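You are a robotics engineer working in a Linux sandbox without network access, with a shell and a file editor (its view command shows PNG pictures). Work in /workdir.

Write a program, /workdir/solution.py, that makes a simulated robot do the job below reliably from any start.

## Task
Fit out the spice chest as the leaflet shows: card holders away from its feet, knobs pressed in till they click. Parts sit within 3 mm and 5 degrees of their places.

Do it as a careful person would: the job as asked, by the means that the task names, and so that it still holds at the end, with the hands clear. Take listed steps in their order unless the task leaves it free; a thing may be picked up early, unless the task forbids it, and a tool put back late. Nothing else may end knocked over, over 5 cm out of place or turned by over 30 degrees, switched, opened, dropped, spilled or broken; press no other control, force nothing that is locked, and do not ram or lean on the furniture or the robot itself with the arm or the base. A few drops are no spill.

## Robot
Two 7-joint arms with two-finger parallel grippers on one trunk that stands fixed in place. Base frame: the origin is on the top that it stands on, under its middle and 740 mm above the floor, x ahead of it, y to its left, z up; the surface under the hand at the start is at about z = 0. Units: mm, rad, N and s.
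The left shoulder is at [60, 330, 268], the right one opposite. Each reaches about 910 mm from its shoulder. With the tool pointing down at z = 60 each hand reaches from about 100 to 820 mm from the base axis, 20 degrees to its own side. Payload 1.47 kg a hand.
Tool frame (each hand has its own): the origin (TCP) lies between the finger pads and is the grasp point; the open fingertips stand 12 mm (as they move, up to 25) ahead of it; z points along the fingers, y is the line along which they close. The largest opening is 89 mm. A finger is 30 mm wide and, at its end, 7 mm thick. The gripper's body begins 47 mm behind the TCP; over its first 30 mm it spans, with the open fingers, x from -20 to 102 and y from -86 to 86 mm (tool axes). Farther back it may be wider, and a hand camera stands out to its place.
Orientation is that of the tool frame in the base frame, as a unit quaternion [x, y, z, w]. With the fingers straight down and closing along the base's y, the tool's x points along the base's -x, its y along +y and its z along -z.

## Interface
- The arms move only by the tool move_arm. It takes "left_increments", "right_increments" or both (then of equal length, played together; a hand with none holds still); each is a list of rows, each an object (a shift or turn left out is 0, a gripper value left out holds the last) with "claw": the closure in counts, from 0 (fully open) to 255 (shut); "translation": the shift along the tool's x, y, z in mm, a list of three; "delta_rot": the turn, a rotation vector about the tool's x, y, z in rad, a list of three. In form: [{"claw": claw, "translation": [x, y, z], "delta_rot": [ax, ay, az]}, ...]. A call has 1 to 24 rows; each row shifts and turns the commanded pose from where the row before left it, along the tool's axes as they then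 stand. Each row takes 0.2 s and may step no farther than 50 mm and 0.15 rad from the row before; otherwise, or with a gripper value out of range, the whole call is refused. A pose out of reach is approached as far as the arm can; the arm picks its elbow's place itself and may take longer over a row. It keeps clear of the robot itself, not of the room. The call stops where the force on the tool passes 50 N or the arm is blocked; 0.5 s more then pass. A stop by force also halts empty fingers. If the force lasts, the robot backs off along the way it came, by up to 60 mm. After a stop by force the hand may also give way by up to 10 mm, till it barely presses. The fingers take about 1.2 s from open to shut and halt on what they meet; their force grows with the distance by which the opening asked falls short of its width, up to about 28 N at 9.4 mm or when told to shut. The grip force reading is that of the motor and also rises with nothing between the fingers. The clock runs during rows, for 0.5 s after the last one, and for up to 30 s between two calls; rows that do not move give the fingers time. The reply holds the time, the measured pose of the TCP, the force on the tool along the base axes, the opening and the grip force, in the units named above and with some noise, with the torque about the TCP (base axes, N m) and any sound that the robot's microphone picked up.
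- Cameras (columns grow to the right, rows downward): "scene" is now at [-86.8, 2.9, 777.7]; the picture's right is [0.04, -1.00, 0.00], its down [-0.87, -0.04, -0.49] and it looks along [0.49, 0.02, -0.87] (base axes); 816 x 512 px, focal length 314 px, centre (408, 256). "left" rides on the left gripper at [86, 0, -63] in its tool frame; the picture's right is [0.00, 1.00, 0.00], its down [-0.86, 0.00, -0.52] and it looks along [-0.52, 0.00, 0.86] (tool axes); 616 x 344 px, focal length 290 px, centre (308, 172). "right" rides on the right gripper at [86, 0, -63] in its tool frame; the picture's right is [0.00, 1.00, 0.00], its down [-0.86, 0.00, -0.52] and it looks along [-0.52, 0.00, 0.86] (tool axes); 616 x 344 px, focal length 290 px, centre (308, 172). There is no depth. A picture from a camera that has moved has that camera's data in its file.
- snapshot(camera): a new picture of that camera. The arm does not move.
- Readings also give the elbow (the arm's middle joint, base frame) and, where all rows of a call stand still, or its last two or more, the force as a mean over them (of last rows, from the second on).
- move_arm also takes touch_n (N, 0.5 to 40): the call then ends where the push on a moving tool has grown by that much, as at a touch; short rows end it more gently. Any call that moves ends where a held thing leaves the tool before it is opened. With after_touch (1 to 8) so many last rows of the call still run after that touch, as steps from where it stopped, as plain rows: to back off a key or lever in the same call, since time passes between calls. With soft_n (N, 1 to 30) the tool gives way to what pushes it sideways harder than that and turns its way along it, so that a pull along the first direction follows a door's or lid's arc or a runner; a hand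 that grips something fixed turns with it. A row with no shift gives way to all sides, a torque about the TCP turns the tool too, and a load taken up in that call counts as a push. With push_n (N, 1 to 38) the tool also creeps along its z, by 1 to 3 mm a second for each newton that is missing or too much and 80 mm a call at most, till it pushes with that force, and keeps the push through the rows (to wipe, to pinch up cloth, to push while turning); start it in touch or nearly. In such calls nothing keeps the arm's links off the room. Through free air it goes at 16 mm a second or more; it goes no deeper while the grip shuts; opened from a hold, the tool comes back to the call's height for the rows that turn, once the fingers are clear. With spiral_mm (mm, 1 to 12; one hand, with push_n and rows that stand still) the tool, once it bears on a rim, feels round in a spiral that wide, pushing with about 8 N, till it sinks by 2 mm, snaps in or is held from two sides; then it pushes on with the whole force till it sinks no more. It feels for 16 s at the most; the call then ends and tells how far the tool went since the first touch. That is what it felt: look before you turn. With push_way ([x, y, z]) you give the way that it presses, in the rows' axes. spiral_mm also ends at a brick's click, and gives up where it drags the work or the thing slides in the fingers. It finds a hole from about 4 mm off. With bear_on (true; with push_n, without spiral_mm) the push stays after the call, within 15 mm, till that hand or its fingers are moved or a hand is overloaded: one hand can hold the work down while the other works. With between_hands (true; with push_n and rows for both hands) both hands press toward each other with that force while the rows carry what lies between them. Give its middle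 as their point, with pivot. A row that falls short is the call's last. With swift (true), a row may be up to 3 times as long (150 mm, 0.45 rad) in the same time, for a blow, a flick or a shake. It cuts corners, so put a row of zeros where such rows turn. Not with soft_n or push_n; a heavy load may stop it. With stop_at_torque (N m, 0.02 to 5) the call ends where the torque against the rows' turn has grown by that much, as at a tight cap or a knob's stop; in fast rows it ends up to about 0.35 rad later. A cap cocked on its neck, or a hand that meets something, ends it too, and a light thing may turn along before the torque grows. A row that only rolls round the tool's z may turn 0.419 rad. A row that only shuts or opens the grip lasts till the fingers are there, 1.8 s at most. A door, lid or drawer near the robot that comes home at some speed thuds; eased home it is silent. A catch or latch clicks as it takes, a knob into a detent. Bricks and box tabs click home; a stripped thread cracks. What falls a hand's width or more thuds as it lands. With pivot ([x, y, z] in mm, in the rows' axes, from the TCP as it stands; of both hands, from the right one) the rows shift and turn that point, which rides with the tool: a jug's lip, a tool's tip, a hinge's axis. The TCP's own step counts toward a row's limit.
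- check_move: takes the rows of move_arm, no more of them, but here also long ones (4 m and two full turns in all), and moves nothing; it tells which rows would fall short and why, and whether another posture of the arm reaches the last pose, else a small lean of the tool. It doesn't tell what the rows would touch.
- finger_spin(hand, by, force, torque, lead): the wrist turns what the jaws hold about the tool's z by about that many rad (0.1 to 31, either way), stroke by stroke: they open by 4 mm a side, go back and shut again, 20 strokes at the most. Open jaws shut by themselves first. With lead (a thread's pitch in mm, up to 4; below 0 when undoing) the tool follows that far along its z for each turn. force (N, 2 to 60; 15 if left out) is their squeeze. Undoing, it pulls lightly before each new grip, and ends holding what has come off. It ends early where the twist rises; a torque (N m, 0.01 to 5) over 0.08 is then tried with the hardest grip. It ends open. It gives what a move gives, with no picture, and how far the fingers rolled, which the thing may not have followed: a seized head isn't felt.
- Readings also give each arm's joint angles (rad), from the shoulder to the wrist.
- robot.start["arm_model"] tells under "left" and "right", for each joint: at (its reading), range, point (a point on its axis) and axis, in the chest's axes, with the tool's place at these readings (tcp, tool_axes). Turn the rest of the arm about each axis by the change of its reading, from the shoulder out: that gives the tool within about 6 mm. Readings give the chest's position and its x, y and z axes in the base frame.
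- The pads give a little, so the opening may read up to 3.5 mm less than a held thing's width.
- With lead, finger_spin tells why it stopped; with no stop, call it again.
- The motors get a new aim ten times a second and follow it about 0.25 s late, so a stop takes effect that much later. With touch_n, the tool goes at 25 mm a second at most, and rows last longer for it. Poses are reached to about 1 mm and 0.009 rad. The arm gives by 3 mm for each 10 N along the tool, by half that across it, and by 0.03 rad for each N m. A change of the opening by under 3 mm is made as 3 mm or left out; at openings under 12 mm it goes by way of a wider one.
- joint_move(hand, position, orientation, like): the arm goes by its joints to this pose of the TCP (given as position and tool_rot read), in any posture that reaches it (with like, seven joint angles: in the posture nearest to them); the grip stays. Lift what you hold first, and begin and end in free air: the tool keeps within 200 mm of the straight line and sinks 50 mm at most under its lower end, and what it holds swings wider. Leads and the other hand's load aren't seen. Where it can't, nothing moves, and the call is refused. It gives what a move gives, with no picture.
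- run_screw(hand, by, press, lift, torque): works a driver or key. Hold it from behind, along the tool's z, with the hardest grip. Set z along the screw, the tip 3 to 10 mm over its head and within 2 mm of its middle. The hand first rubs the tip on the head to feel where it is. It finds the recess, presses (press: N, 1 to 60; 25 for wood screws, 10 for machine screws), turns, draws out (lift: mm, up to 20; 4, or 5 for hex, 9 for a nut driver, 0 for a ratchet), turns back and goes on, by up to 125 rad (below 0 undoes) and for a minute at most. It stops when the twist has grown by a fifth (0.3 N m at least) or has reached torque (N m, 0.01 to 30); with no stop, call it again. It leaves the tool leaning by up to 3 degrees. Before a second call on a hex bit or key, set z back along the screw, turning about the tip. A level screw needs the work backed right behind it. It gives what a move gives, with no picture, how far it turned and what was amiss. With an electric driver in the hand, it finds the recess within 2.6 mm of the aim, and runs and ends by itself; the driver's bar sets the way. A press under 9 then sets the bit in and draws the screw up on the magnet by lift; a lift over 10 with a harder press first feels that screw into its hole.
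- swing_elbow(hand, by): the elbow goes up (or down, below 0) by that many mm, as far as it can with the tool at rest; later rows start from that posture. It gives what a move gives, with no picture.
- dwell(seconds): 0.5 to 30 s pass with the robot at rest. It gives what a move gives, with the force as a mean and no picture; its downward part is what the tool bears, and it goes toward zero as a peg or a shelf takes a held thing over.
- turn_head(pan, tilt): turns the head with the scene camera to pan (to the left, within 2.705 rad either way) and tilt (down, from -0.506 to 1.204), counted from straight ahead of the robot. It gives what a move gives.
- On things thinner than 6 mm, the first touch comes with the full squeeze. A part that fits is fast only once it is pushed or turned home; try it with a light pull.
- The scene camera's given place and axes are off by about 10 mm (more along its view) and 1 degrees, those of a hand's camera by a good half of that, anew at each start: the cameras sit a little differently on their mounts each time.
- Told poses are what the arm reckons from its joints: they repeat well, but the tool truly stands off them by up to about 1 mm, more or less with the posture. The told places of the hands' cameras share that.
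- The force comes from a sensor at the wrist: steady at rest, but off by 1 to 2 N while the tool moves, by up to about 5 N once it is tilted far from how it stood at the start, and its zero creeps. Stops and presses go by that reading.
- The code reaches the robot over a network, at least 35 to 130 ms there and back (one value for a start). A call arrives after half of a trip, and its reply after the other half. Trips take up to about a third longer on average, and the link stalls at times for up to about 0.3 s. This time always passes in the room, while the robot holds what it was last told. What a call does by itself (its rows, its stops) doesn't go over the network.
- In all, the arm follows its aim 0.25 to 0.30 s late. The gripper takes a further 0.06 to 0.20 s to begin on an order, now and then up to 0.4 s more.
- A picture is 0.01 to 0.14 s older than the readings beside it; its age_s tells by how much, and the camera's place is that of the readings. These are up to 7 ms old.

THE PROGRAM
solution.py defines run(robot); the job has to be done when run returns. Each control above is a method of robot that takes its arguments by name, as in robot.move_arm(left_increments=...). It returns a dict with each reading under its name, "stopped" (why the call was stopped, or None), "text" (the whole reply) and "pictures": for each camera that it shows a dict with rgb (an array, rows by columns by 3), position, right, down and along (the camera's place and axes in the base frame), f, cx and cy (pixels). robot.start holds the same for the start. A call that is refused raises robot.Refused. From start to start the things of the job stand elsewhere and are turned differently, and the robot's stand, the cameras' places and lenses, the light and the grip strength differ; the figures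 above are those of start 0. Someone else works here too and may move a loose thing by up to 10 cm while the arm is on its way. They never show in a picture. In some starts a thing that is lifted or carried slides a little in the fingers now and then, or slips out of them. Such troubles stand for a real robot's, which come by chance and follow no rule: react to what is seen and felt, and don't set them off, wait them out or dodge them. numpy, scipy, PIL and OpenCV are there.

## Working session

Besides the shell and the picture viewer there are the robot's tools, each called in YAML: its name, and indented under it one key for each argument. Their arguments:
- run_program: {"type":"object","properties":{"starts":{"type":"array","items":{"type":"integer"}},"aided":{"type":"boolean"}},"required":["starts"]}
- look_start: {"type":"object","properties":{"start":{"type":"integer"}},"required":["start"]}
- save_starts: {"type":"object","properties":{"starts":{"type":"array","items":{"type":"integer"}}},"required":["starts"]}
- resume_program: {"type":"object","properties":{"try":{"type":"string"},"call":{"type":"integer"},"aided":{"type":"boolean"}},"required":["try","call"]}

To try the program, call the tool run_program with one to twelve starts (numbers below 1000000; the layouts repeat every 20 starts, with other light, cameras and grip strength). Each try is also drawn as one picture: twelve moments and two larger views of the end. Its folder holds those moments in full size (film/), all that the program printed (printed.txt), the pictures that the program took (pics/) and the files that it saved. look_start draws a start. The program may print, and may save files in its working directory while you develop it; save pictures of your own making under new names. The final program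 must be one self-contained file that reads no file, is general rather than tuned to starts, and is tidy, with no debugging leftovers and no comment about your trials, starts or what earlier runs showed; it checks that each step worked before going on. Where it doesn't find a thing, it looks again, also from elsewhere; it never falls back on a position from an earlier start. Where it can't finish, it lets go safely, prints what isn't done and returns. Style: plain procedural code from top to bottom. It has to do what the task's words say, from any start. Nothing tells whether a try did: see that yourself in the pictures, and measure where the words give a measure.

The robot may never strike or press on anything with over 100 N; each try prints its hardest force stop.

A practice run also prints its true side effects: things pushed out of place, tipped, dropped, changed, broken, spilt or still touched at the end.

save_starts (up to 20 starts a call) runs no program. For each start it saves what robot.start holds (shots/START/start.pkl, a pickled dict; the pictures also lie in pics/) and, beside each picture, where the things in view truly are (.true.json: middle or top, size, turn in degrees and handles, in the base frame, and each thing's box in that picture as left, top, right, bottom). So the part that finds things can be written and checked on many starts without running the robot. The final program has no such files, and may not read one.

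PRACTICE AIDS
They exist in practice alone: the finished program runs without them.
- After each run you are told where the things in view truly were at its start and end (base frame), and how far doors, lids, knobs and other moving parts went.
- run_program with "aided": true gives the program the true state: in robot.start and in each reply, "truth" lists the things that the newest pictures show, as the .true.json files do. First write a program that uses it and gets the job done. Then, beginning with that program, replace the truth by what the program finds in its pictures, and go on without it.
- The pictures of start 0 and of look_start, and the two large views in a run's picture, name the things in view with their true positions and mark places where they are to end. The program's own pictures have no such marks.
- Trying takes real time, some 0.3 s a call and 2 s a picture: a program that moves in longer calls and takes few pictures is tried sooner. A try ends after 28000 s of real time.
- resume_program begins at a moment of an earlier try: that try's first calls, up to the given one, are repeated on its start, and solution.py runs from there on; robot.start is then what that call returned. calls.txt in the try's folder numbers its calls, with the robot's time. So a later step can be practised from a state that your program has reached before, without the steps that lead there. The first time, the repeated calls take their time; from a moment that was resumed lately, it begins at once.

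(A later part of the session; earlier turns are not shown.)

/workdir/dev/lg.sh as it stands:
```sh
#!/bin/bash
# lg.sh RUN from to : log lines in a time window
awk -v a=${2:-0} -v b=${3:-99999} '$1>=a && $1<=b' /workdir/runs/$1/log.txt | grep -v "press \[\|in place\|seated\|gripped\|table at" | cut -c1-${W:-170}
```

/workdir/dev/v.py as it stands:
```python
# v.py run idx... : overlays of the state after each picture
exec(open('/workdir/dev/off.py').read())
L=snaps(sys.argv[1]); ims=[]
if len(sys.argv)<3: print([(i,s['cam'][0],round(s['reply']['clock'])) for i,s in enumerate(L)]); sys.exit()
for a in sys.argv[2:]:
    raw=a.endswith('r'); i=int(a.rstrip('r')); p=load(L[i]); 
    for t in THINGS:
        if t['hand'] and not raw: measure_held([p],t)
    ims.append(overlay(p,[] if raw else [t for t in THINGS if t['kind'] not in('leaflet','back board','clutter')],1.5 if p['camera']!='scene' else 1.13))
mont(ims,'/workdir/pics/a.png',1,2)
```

View /workdir/pics/a.png

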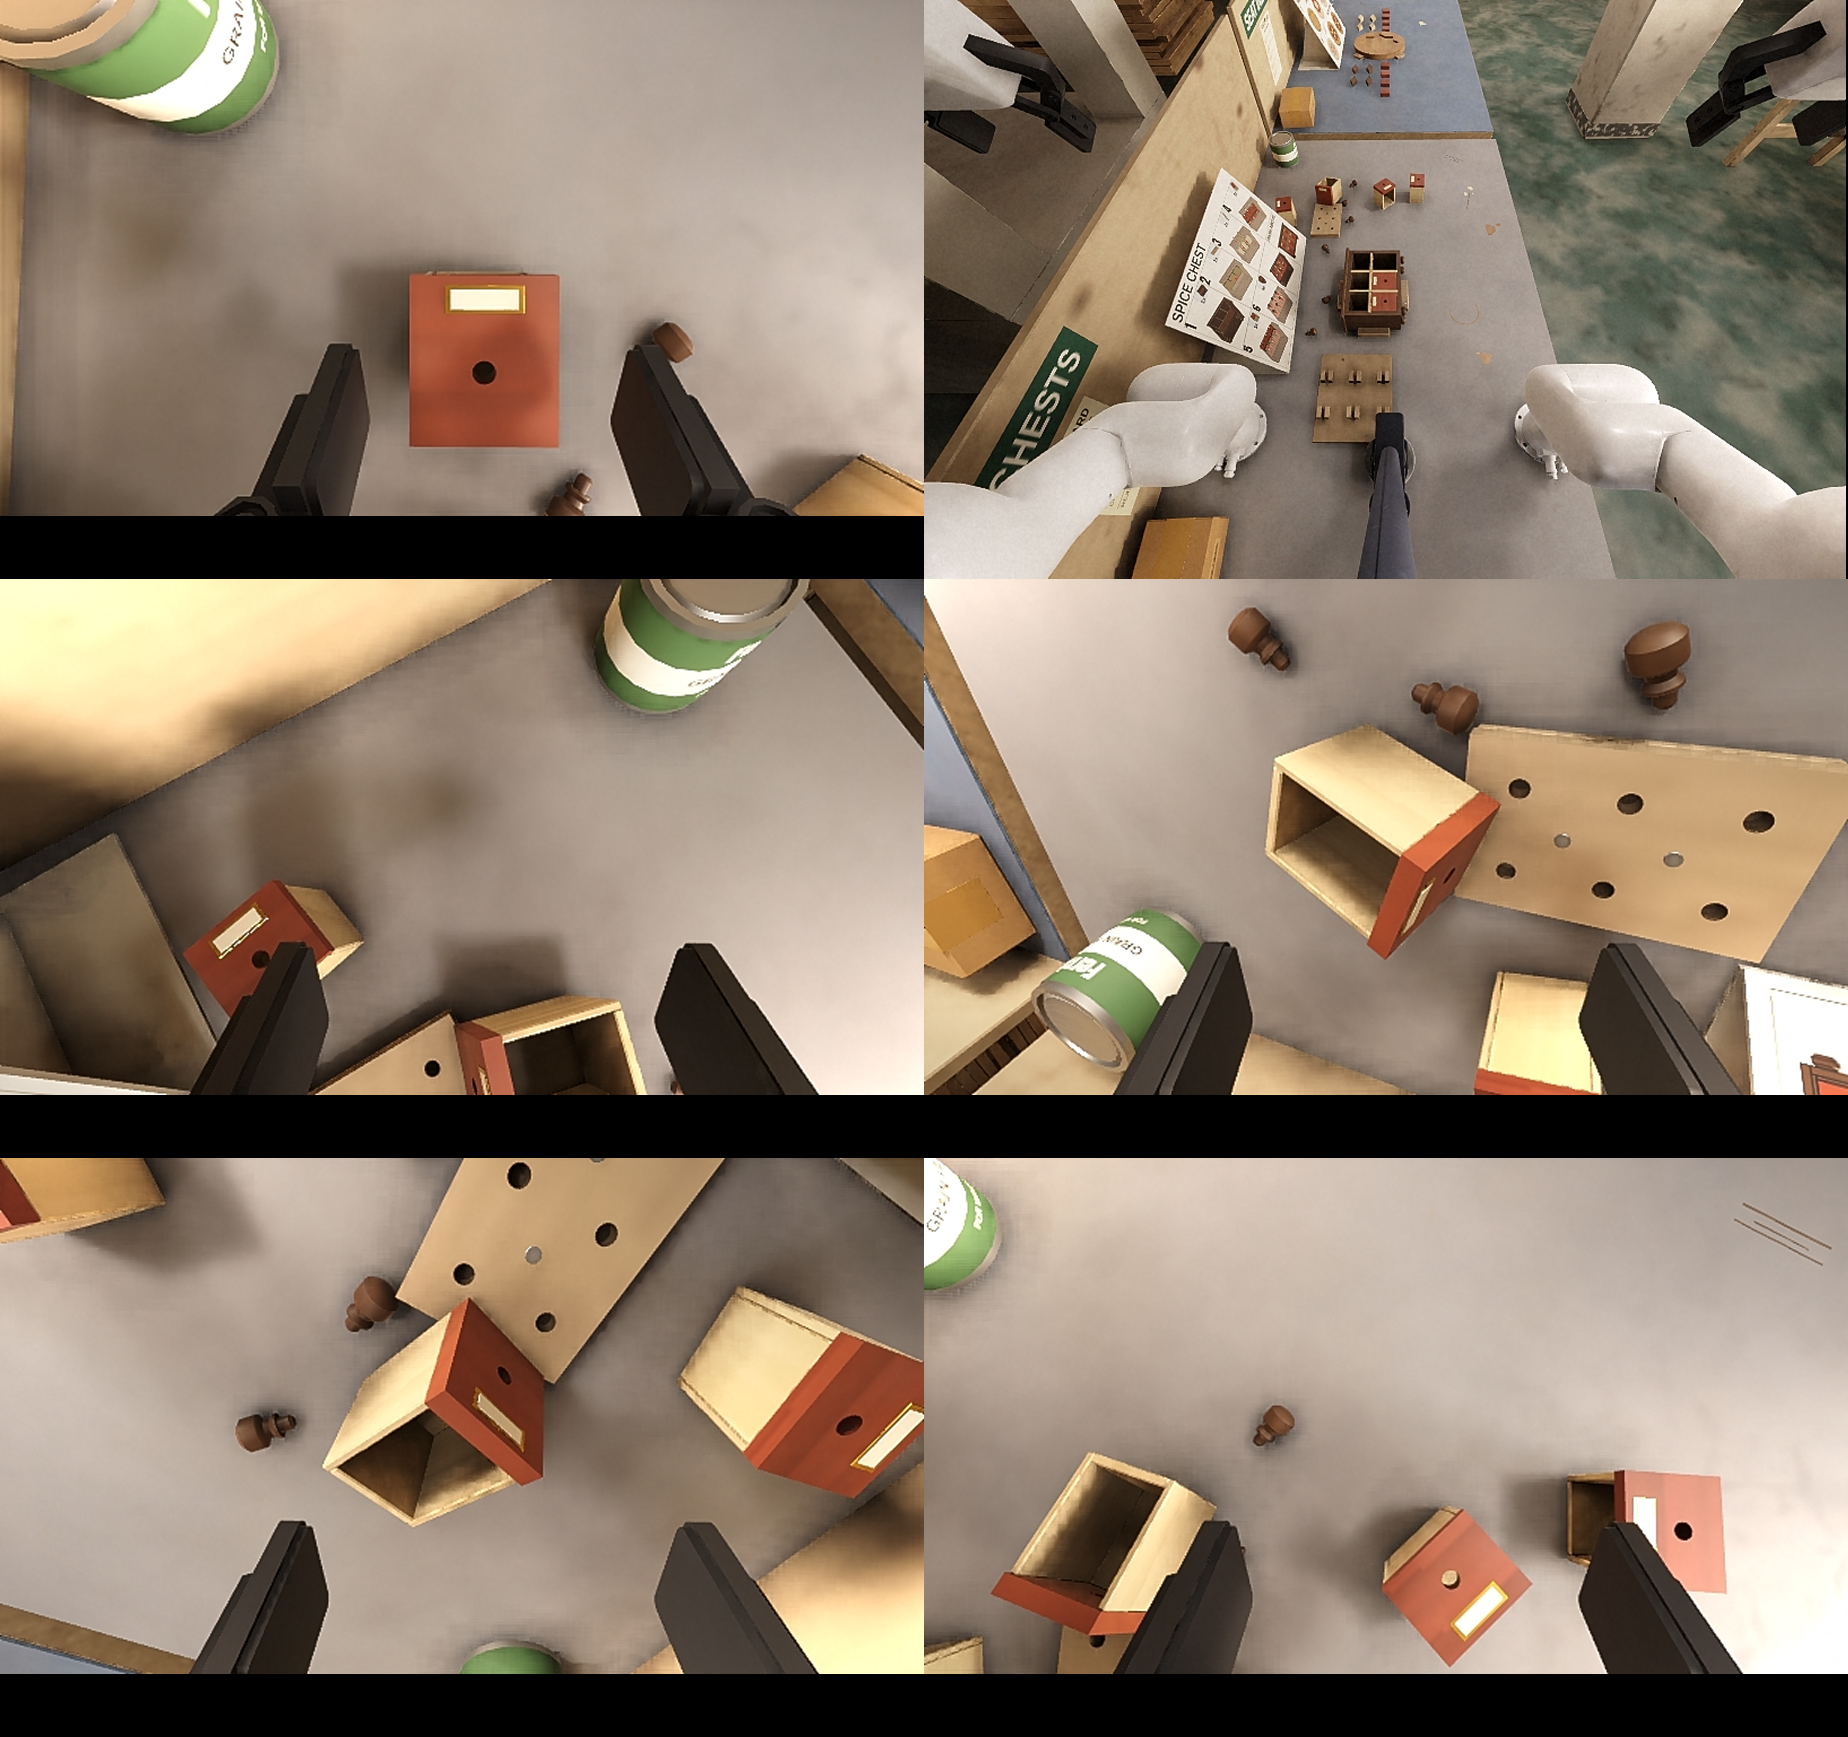

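```bash
cd /workdir && grep -n "TROUBLE\|STOP:\|posture off\|refused\|view failed" runs/023_start{3,6,9,12,13,5,8}/log.txt | cut -c1-260; W=200 dev/lg.sh 023_start5 520 | head -40
```

```text
runs/023_start3/log.txt:288:1212.9 TROUBLE the fingers did not get hold of the knob
runs/023_start6/log.txt:31:  99.5    posture off [-0.08  0.08  0.    0.01  0.01 -0.08 -0.07] [ 1.85 -1.68 -0.8   2.73 -0.88  2.22 -0.03]
runs/023_start6/log.txt:32: 100.4    posture off [-0.08  0.08  0.    0.01  0.01 -0.08 -0.07] [ 1.85 -1.68 -0.8   2.73 -0.88  2.22 -0.03]
runs/023_start6/log.txt:33: 101.2    posture off [-0.08  0.08  0.    0.01  0.01 -0.08 -0.07] [ 1.85 -1.68 -0.8   2.73 -0.88  2.22 -0.03]
runs/023_start6/log.txt:34: 102.1    posture off [-0.08  0.08  0.    0.01  0.01 -0.08 -0.07] [ 1.85 -1.68 -0.8   2.73 -0.88  2.22 -0.03]
runs/023_start6/log.txt:35: 102.1 TROUBLE the left arm does not take the posture
runs/023_start6/log.txt:42: 152.5    posture off [-0.08  0.07  0.    0.01  0.01 -0.08 -0.07] [ 1.85 -1.68 -0.8   2.73 -0.88  2.22 -0.03]
runs/023_start6/log.txt:43: 153.3    posture off [-0.08  0.08  0.    0.01  0.01 -0.08 -0.07] [ 1.85 -1.68 -0.8   2.73 -0.88  2.22 -0.03]
runs/023_start6/log.txt:44: 154.2    posture off [-0.08  0.08  0.    0.01  0.01 -0.08 -0.07] [ 1.85 -1.68 -0.8   2.73 -0.88  2.22 -0.03]
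runs/023_start6/log.txt:45: 155.1    posture off [-0.08  0.08  0.    0.01  0.01 -0.08 -0.07] [ 1.85 -1.68 -0.8   2.73 -0.88  2.22 -0.03]
runs/023_start6/log.txt:46: 155.1 TROUBLE the left arm does not take the posture
runs/023_start6/log.txt:52: 190.6 TROUBLE the long divider is no longer where it was
runs/023_start6/log.txt:56: 215.8 TROUBLE the long divider is no longer where it was
runs/023_start6/log.txt:242:1069.5    STOP: stopped (left hand): the held thing left the tool; the commanded pose is now the measured one
runs/023_start6/log.txt:244:1069.5 TROUBLE the knob slipped out of the fingers
runs/023_start9/log.txt:72: 277.2    refused it found no way there; nothing moved [-0.37 -1.79  0.79  2.75  0.66  2.21  2.17]
runs/023_start9/log.txt:73: 277.2 TROUBLE the right arm cannot swing there
runs/023_start12/log.txt:137: 524.9    refused it found no way there; nothing moved [ 0.03 -1.61  0.87  2.71  0.93  1.89  2.33]
runs/023_start12/log.txt:138: 524.9 TROUBLE the right arm cannot swing there
runs/023_start12/log.txt:248: 884.3 TROUBLE the fingers did not get hold of the knob
runs/023_start13/log.txt:250: 930.0 TROUBLE the knob does not stand in its hole
runs/023_start13/log.txt:273:1014.3 TROUBLE no way to handle the knob where it lies
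runs/023_start13/log.txt:274:1024.3 TROUBLE no way to handle the knob where it lies
runs/023_start13/log.txt:275:1026.6 TROUBLE no way to handle the knob where it lies
runs/023_start13/log.txt:276:1028.4 TROUBLE no way to handle the knob where it lies
runs/023_start13/log.txt:277:1030.3 TROUBLE no way to handle the knob where it lies
runs/023_start13/log.txt:278:1032.2 TROUBLE no way to handle the knob where it lies
runs/023_start13/log.txt:279:1034.0 TROUBLE no way to handle the knob where it lies
runs/023_start13/log.txt:280:1035.7 TROUBLE no way to handle the knob where it lies
runs/023_start13/log.txt:281:1037.5 TROUBLE no way to handle the knob where it lies
runs/023_start13/log.txt:282:1039.4 TROUBLE no way to handle the knob where it lies
runs/023_start13/log.txt:283:1041.1 TROUBLE no way to handle the knob where it lies
runs/023_start13/log.txt:284:1043.0 TROUBLE no way to handle the knob where it lies
 526.6    part? shallow drawer 0.60 [515.  307.5  25. ] [498.6  326.04   0.  ] [ 0.  0. -1.]
 526.6    part? deep drawer 0.61 [560.  262.5  25. ] [564.07 270.03   0.  ] [ 0.  0. -1.]
 526.6    part? shallow drawer 0.57 [582.5 367.5  25. ] [544.73 371.71   0.  ] [ 0.  0. -1.]
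 560.6    part? deep drawer 0.58 [522.5 307.5  25. ] [541.4  296.23  -0.  ] [-0.  0. -1.]
 592.2    part? shallow drawer 0.71 [530.  307.5  25. ] [543.5  294.09  -0.  ] [ 0. -0. -1.]
 592.2    part? deep drawer 0.80 [567.5 270.   25. ] [575.44 262.01   6.  ] [ 0. -0. -1.]
 629.2 inspect shallow drawer -> shallow drawer 0.53 0.52 [573.83 281.88  22.5 ] [-0. -1. -0.] -146
 647.8 inspect deep drawer -> shallow drawer 0.58 0.55 [616.76 251.68  26.5 ] [1. 0. 0.] 134
 668.3 inspect deep drawer -> deep drawer 0.54 0.61 [583.44 251.4    0.  ] [ 0. -0. -1.] -137
 732.3    part? shallow drawer 0.72 [ 312.5 -120.    25. ] [ 340.92 -109.02   18.  ] [ 0. -0. -1.]
 758.8 inspect shallow drawer -> shallow drawer 0.56 0.55 [364.16 -89.65  22.5 ] [-0.  1.  0.] 135
 782.3 inspect shallow drawer -> deep drawer 0.39 0.62 [ 349.57 -124.43   44.5 ] [ 1. -0.  0.] 168
 823.6    part? shallow drawer 0.63 [635.  307.5  25. ] [606.62 337.08  28.5 ] [0. 1. 0.]
 823.6    part? deep drawer 0.63 [672.5 360.   25. ] [651.86 371.83  32.5 ] [ 1.  0. -0.]
 855.5 inspect shallow drawer -> shallow drawer 0.64 0.64 [645.05 296.72   6.  ] [-0.  0. -1.] -131
 877.7 inspect shallow drawer -> deep drawer 0.51 0.64 [639.35 304.06   0.  ] [-0.  0. -1.] 46
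 896.2 inspect deep drawer -> shallow drawer 0.57 0.57 [688.26 315.56  22.5 ] [ 0. -1.  0.] -136
 915.5 inspect deep drawer -> deep drawer 0.49 0.68 [686.2  352.37  -0.  ] [-0.  0. -1.] -132
 994.9 STOPPED no shallow drawer is to be found
```

```bash
cd /workdir && sed -n 236,276p runs/023_start13/log.txt | cut -c1-200; sed -n 232,250p runs/023_start6/log.txt | cut -c1-200; python3 dev/v.py 023_start5 | cut -c500-; python3 dev/v.py 023_start13 | cut -c1100-
```

```text
 870.4    before grip knob 0.82 1.00 [-0.6   0.52 -0.26] 0.27
 875.5    table at -1.45 [-0.2 -0.6  0.2]
 877.6    gripped 18.30 [-0.2  -0.6  -0.13]
 887.0    put down at -0.01
 900.4 inspect knob -> knob 0.86 0.89 [186.73 100.06   6.85] [-0.97  0.    0.24] 0
 900.4 PLAN knob right True 1.07 [186.73 100.06   6.85] -> [388.84 162.93  80.  ] lean 38 width 19.00
 906.8    before grip knob 0.91 1.00 [-0.09  0.52 -0.24] 0.30
 912.0    table at -2.43 [-0.7 -0.6 -0.1]
 914.1    gripped 18.90 [-0.72 -0.57  1.01]
 919.7    chest 0.75 [ 0.02  0.92 -0.38] [-0.1   0.15 -0.06]
 919.7    held knob 0.87 0.79 [-2.49  0.54  3.58] [-0.15 27.12  0.11]
 923.5    peck 0 at -0.06 [ 0.4 -0.5  2.7] False
 923.5    seated [ 0.4 -0.5  2.7] 18.90 short 8.20
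 930.0    in place? knob 0.51 0.93 [ 2.42 -0.39  1.  ]
 930.0 TROUBLE the knob does not stand in its hole
 937.0    part? knob 0.63 [1027.5  295.    10. ] [1040.21  285.31    6.85] [-0.97 -0.    0.24]
 937.0    part? knob 0.74 [342.5 205.   10. ] [342.23 206.18   6.85] [-0.97 -0.    0.24]
 950.8 inspect knob -> knob 0.82 0.83 [ 212.81 -146.98    6.85] [-0.97  0.    0.24] 91
 950.8 PLAN knob left True 2.37 [ 212.81 -146.98    6.85] -> [388.84 162.93  80.  ] lean 53 width 19.00
 961.1    before grip knob 0.81 1.00 [0.47 0.93 0.  ] 0.71
 966.5    table at -2.74 [ 1.3 -1.4  0.3]
 968.7    gripped 18.30 [ 1.11 -1.77  0.24]
 976.2    chest 0.74 [-0.87 -0.29  0.06] [ 0.04 -0.02 -0.09]
 976.2    held knob 0.77 0.92 [ 1.4   0.05 -0.3 ] [-0.03  0.77  0.01]
 980.7    peck 0 at 1.21 [ 0.1 -0.6  1.4] True
 983.5    peck 1 at 1.11 [ 0.5 -1.   1. ] True
 983.5    seated [ 0.5 -1.   1. ] 18.30 short 0.00
 988.5    in place? knob 0.81 0.93 [-0.07  0.98  1.  ]
 992.4    touch 0.52 True
 993.2    press [ 0.66 -0.33  0.32] [-0.92  0.46  3.88]
 994.0    press [ 1.06 -0.43  0.12] [-1.92  0.36  9.38]
 994.7    press [ 1.46 -0.53 -0.18] [-1.82  0.86 12.68]
 995.5    HEARD snap
 995.5    press [ 1.16 -0.83 -0.98] [-2.72  1.26 15.18]
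 998.9 DONE knob
1011.2 inspect knob -> knob 0.80 0.78 [344.18 205.77  22.  ] [-0. -0. -1.] -154
1014.3 inspect knob -> knob 0.79 0.78 [344.01 205.76  22.  ] [ 0. -0. -1.] -93
1014.3 TROUBLE no way to handle the knob where it lies
1024.3 TROUBLE no way to handle the knob where it lies
1026.6 TROUBLE no way to handle the knob where it lies
1028.4 TROUBLE no way to handle the knob where it lies
1030.7    press [ 0.3   1.04 -0.08] [-0.65 -2.24 11.9 ]
1031.5    press [ 0.4   1.04 -0.28] [-0.45 -1.84 13.8 ]
1032.4    HEARD snap
1032.4    press [ 0.1   0.24 -1.28] [-1.25 -2.94 15.9 ]
1035.8 DONE knob
1046.7 inspect knob -> knob 0.85 0.86 [507.24  44.77   6.85] [-0.97 -0.    0.24] 109
1046.7 PLAN knob left False 4.52 [507.24  44.77   6.85] -> [ 236.42 -150.      6.85] lean 0 width 19.00
1058.2    before grip knob 0.87 1.00 [-0.   -0.94  0.2 ] 0.84
1063.3    table at -1.31 [-0.4  0.5 -0.3]
1065.6    gripped 18.50 [ 0.06  0.32 -0.71]
1069.5    STOP: stopped (left hand): the held thing left the tool; the commanded pose is now the measured one
1069.5    HEARD thud
1069.5 TROUBLE the knob slipped out of the fingers
1077.3    gone knob 0.55 0.70 [285.82 591.87  12.85]
1077.3    gone knob 0.57 0.70 [272.73 510.06  12.85]
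1077.3    part? knob 0.90 [ 200. -155.   10.] [ 190.19 -156.19    6.85] [-0.97 -0.    0.24]
1077.3    part? knob 0.57 [275. 585.  10.] [287.58 593.85   6.85] [-0.97  0.    0.24]
1077.3    part? knob 0.63 [285.  497.5  10. ] [272.4  510.03  12.85] [-0.97  0.    0.24]
1097.4 inspect knob -> knob 0.90 0.91 [ 188.46 -150.64    6.85] [-0.97 -0.    0.24] 0
06), (33, 'l', 312), (34, 'l', 321), (35, 'l', 331), (36, 'l', 345), (37, 's', 359), (38, 'r', 366), (39, 'r', 376), (40, 'r', 392), (41, 'r', 405), (42, 's', 420), (43, 'r', 426), (44, 'r', 432), (45, 'r', 445), (46, 'r', 460), (47, 's', 473), (48, 'l', 478), (49, 'l', 485), (50, 'l', 496), (51, 'l', 509), (52, 's', 524), (53, 's', 527), (54, 'r', 561), (55, 'r', 592), (56, 'l', 629), (57, 'l', 648), (58, 'l', 668), (59, 'l', 687), (60, 'r', 725), (61, 'r', 728), (62, 'r', 732), (63, 'r', 759), (64, 'l', 782), (65, 'l', 800), (66, 'r', 807), (67, 'l', 824), (68, 'l', 856), (69, 'l', 878), (70, 'l', 896), (71, 'l', 916), (72, 'l', 936), (73, 'r', 945), (74, 'r', 963), (75, 'r', 975), (76, 'r', 985), (77, 'l', 995)]
'l', 719), (71, 'l', 733), (72, 'l', 743), (73, 's', 757), (74, 'r', 761), (75, 'l', 774), (76, 's', 803), (77, 'r', 808), (78, 'r', 816), (79, 'r', 829), (80, 'l', 843), (81, 's', 858), (82, 'r', 863), (83, 'r', 870), (84, 's', 896), (85, 'r', 900), (86, 'r', 907), (87, 'r', 920), (88, 'r', 930), (89, 's', 937), (90, 'l', 951), (91, 'l', 961), (92, 'l', 976), (93, 'l', 988), (94, 's', 1004), (95, 'l', 1011), (96, 'l', 1014), (97, 's', 1024), (98, 's', 1027), (99, 's', 1028), (100, 's', 1030), (101, 's', 1032), (102, 's', 1034), (103, 's', 1036), (104, 's', 1038), (105, 's', 1039), (106, 's', 1041), (107, 's', 1043)]
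```

```bash
cd /workdir && python3 dev/v.py 023_start13 87r 95r && cp pics/a.png pics/b.png && python3 dev/v.py 023_start5 53 73r 74r 75r
```

```text
(no output)
```

View /workdir/pics/b.png

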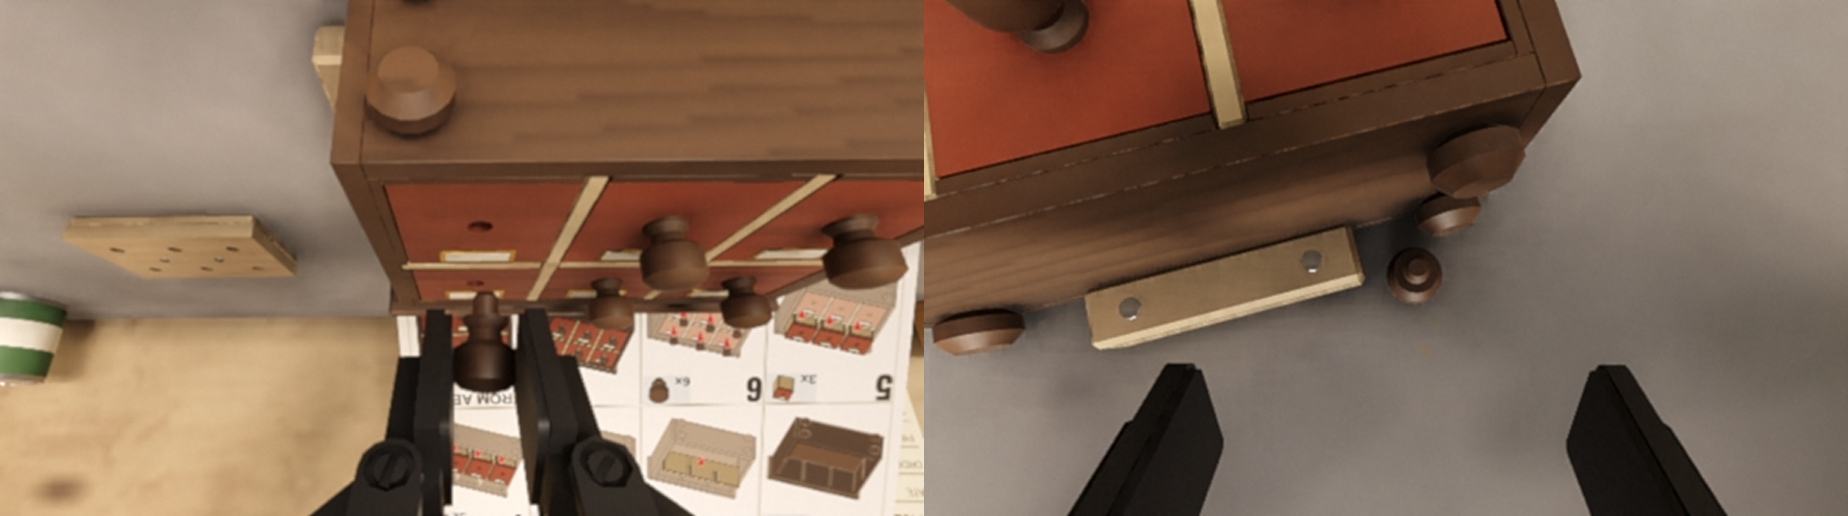

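View /workdir/pics/a.png

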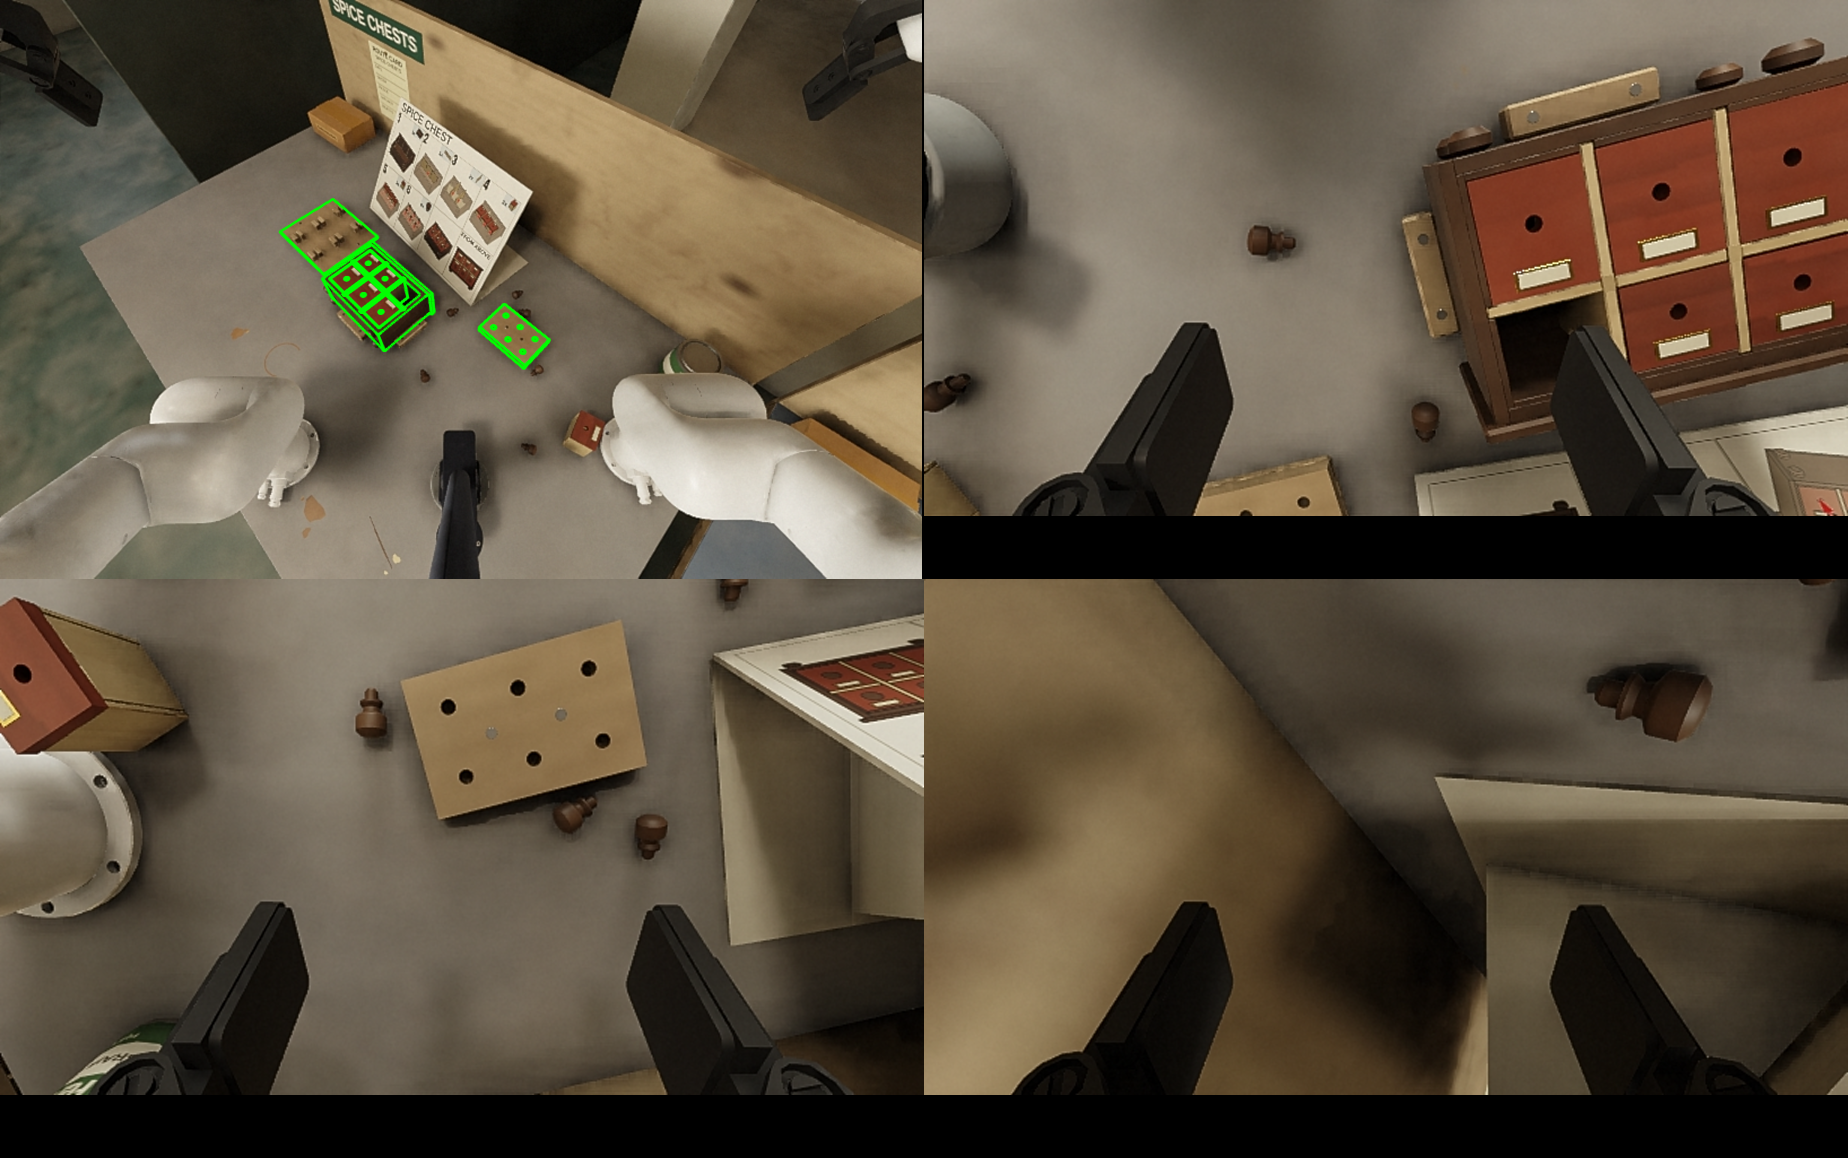

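```bash
cd /workdir && sed -n 22,66p runs/023_start6/log.txt | cut -c1-180; sed -n 280,300p runs/023_start3/log.txt | cut -c1-180; sed -n 242,256p runs/023_start12/log.txt | cut -c1-180; sed -n 68,80p runs/023_start9/log.txt | cut -c1-180;  sed -n 134,144p runs/023_start12/log.txt | cut -c1-180
```

```text
  74.0    part? deep drawer 0.88 [ 85.62 105.    37.  ] [ 90.61 104.61  74.  ] [-0.  0.  1.]
  74.0    part? deep drawer 0.85 [282.5  110.62  37.  ] [289.88 105.05  74.  ] [ 0. -0.  1.]
  74.0    part? deep drawer 0.85 [ 141.88 -181.88   37.  ] [ 144.61 -184.37   74.  ] [ 0. -0.  1.]
  74.0    part? shallow drawer 0.80 [215.    20.62  37.  ] [218.32  22.22  74.  ] [ 0. -0.  1.]
  74.0    part? shallow drawer 0.81 [ 423.12 -159.38   37.  ] [ 424.61 -167.46   74.  ] [ 0. -0.  1.]
  74.0    part? shallow drawer 0.81 [395.   358.12  37.  ] [388.7  356.23  74.  ] [-0.  0.  1.]
  74.0 PLAN long divider left True 3.65 [347.15 565.3   80.  ] -> [248.4  299.55  80.  ] lean 15 width 6.00
  86.4    before grip long divider 0.83 0.71 [-1.64 -7.81  0.12] 0.12
  91.6    gripped 6.00 [0.32 0.03 0.05]
  99.5    posture off [-0.08  0.08  0.    0.01  0.01 -0.08 -0.07] [ 1.85 -1.68 -0.8   2.73 -0.88  2.22 -0.03]
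 100.4    posture off [-0.08  0.08  0.    0.01  0.01 -0.08 -0.07] [ 1.85 -1.68 -0.8   2.73 -0.88  2.22 -0.03]
 101.2    posture off [-0.08  0.08  0.    0.01  0.01 -0.08 -0.07] [ 1.85 -1.68 -0.8   2.73 -0.88  2.22 -0.03]
 102.1    posture off [-0.08  0.08  0.    0.01  0.01 -0.08 -0.07] [ 1.85 -1.68 -0.8   2.73 -0.88  2.22 -0.03]
 102.1 TROUBLE the left arm does not take the posture
 114.1    peck 0 at -1.77 [ 0.  -0.1 -0.4] False
 117.1    put down at 0.23
 131.0 inspect long divider -> long divider 0.85 0.85 [344.7  566.04  80.  ] [ 0. -0.  1.] 90
 131.0 PLAN long divider left True 3.65 [344.7  566.04  80.  ] -> [248.4  299.55  80.  ] lean 15 width 6.00
 138.4    before grip long divider 0.84 0.79 [ 0.81 -0.97  0.08] 0.56
 143.8    gripped 6.00 [ 0.45 -0.28 -0.19]
 152.5    posture off [-0.08  0.07  0.    0.01  0.01 -0.08 -0.07] [ 1.85 -1.68 -0.8   2.73 -0.88  2.22 -0.03]
 153.3    posture off [-0.08  0.08  0.    0.01  0.01 -0.08 -0.07] [ 1.85 -1.68 -0.8   2.73 -0.88  2.22 -0.03]
 154.2    posture off [-0.08  0.08  0.    0.01  0.01 -0.08 -0.07] [ 1.85 -1.68 -0.8   2.73 -0.88  2.22 -0.03]
 155.1    posture off [-0.08  0.08  0.    0.01  0.01 -0.08 -0.07] [ 1.85 -1.68 -0.8   2.73 -0.88  2.22 -0.03]
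 155.1 TROUBLE the left arm does not take the posture
 167.2    peck 0 at -1.83 [ 0.4 -0.3 -0.7] False
 170.0    put down at 0.27
 183.2 inspect long divider -> long divider 0.85 0.86 [345.24 567.09  80.  ] [ 0. -0.  1.] 90
 183.2 PLAN long divider left True 3.87 [345.24 567.09  80.  ] -> [248.4  299.55  80.  ] lean 30 width 6.00
 190.6    before grip long divider 0.80 0.74 [-0.17 -8.01 -0.34] 0.05
 190.6 TROUBLE the long divider is no longer where it was
 202.9 inspect long divider -> long divider 0.80 0.77 [341.07 573.62  74.  ] [-0.  0.  1.] -90
 202.9 PLAN long divider left True 3.87 [341.07 573.62  74.  ] -> [248.4  299.55  80.  ] lean 30 width 6.00
 215.8    before grip long divider 0.63 0.67 [-1.49 -8.56 -0.08] 0.06
 215.8 TROUBLE the long divider is no longer where it was
 227.2 inspect long divider -> long divider 0.85 0.85 [344.89 567.15  80.  ] [-0.  0.  1.] -90
 227.2 PLAN long divider left True 3.94 [344.89 567.15  80.  ] -> [248.4  299.55  80.  ] lean 30 width 6.00
 234.0    before grip long divider 0.84 0.84 [1.   0.37 0.04] 0.34
 239.5    gripped 6.00 [ 0.24 -0.38  0.16]
 249.9    chest 0.87 [ 0.46 -0.38  0.17] [-0.01 -0.03 -0.08]
 255.2    chest 0.69 [-0.28 -0.72 -0.56] [-0.03  0.06  0.01]
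 259.6    held long divider 0.83 0.71 [ 1.7  -0.25  0.22] [-0.23 -0.32 -0.2 ]
 268.5    peck 0 at -0.64 [-0.1  0.3  1. ] False
 268.5    seated [-0.1  0.3  1. ] 6.00 short 0.00
 282.3    in place? long divider 0.80 0.92 [ 0.14 -0.25  1.  ]
1157.6    part? knob 0.61 [155. 160.  10.] [161.54 144.82  12.85] [-0.97 -0.    0.24]
1157.6    part? knob 0.55 [155.  20.  10.] [160.13  15.31  12.85] [-0.97  0.    0.24]
1157.6    part? knob 0.61 [152.5 102.5  10. ] [159.17  76.72  12.85] [-0.97  0.    0.24]
1188.3 inspect knob -> knob 0.87 0.88 [855.42  64.26   6.85] [-0.97  0.    0.24] -77
1188.3 PLAN knob left False 8.93 [855.42  64.26   6.85] -> [ 413.58 -200.      6.85] lean 45 width 23.46
1202.9    before grip knob 0.87 1.00 [ 0.01  0.44 -0.24] 0.19
1209.5    table at -2.10 [ 0.1 -0.6  1.1]
1211.7    gripped 13.60 [ 0.08 -0.22  0.69]
1212.9 TROUBLE the fingers did not get hold of the knob
1222.5    part? knob 0.60 [-85.  412.5  10. ] [-80.2  429.81   6.85] [-0.97 -0.    0.24]
1222.5    part? knob 0.59 [155.  157.5  10. ] [163.23 143.67  12.85] [-0.97 -0.    0.24]
1222.5    part? knob 0.57 [157.5 105.   10. ] [162.28  78.29  12.85] [-0.97  0.    0.24]
1222.5    part? knob 0.58 [155.  70.  10.] [176.17  71.75  12.85] [-0.97  0.    0.24]
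1222.5    part? knob 0.55 [152.5 132.5  10. ] [162.38 149.71  12.85] [-0.97  0.    0.24]
1250.3 inspect knob -> knob 0.88 0.88 [608.58 -82.42   6.85] [-0.97 -0.    0.24] 86
1250.3 PLAN knob left True 1.07 [608.58 -82.42   6.85] -> [460.07   9.51  80.  ] lean 38 width 19.00
1258.0    before grip knob 0.90 1.00 [ 0.17  0.1  -0.31] 0.19
1263.5    table at -2.56 [ 0.  -0.3  0.5]
1265.7    gripped 18.50 [ 0.03 -0.42 -0.2 ]
1271.6    chest 0.64 [ 0.66  0.84 -0.7 ] [-0.19  0.01 -0.07]
1271.6    held knob 0.77 0.93 [-0.78  0.1   1.01] [-0.04  1.52  0.03]
 858.7    HEARD snap
 858.7    press [ 0.97 -0.26  0.02] [-2.69  0.77 17.24]
 861.8 DONE knob
 870.8 inspect knob -> knob 0.90 0.90 [364.06  34.02   6.85] [-0.97  0.    0.24] 127
 870.8 PLAN knob right True 5.09 [364.06  34.02   6.85] -> [389.53 162.58  80.  ] lean 38 width 19.00
 880.8    before grip knob 0.80 1.00 [-0.58  0.66 -0.12] 0.11
 884.3 TROUBLE the fingers did not get hold of the knob
 898.4 inspect knob -> knob 0.88 0.88 [171.61 -25.48   6.85] [-0.97  0.    0.24] 34
 898.4 PLAN knob left True 1.09 [171.61 -25.48   6.85] -> [389.53 162.58  80.  ] lean 38 width 19.00
 908.4    before grip knob 0.89 1.00 [ 1.77  0.54 -0.02] 0.73
 913.5    table at -1.75 [0.4 0.2 1.8]
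 915.5    gripped 18.50 [-0.07  0.37  1.05]
 922.9    chest 0.75 [0.63 2.34 0.61] [ 0.11  0.03 -0.04]
 922.9    held knob 0.71 0.93 [-0.2  -0.01 -1.02] [ 0.03  1.88 -0.02]
 925.7    peck 0 at 5.28 [0.8 0.3 1.5] True
 259.2    press [ 0.3  -0.01 -0.38] [-2.83  0.98 10.78]
 262.5 DONE short divider
 272.7 inspect deep drawer -> deep drawer 0.90 0.90 [ 110.46 -207.04   74.  ] [-0. -0.  1.] -45
 272.7 PLAN deep drawer right True 4.09 [ 110.46 -207.04   74.  ] -> [405.13 244.75  80.  ] lean 15 width 53.00
 277.2    refused it found no way there; nothing moved [-0.37 -1.79  0.79  2.75  0.66  2.21  2.17]
 277.2 TROUBLE the right arm cannot swing there
 288.0 inspect deep drawer -> deep drawer 0.88 0.87 [207.32 234.98  74.  ] [ 0. -0.  1.] -77
 288.0 PLAN deep drawer right True 0.74 [207.32 234.98  74.  ] -> [405.13 244.75  80.  ] lean 0 width 53.00
 294.0    before grip deep drawer 0.87 1.00 [0.5  0.17 0.87] 0.18
 299.9    gripped 53.20 [0.06 0.39 0.12]
 304.0    chest 0.91 [ 0.95 -0.05  0.3 ] [ 0.12 -0.04  0.03]
 304.0    held deep drawer 0.65 0.93 [ 0.38  0.06 -0.  ] [-0.07  0.1  -0.12]
 312.3    peck 0 at 0.87 [ 0.1  0.1 -0.6] False
 507.6 DONE shallow drawer
 516.9 inspect shallow drawer -> shallow drawer 0.86 0.85 [101.84 -99.3   74.  ] [-0. -0.  1.] -22
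 516.9 PLAN shallow drawer right True 2.03 [101.84 -99.3   74.  ] -> [434.77 117.31  80.  ] lean 0 width 53.00
 524.9    refused it found no way there; nothing moved [ 0.03 -1.61  0.87  2.71  0.93  1.89  2.33]
 524.9 TROUBLE the right arm cannot swing there
 528.5 PLAN shallow drawer right True 2.03 [101.84 -99.3   74.  ] -> [434.77 117.31  80.  ] lean 0 width 53.00
 535.0    before grip shallow drawer 0.89 1.00 [-0.92  1.94  0.89] 0.69
 541.6    gripped 52.80 [-0.63 -0.55  0.04]
 548.4    chest 0.77 [-0.2   0.38  0.  ] [-0.13  0.08 -0.05]
 548.4    held shallow drawer 0.69 0.88 [ 0.47 -0.04  0.1 ] [ 0.06  0.26 -0.03]
 555.5    peck 0 at -0.32 [-0.8 -0.6 -0.7] False
```

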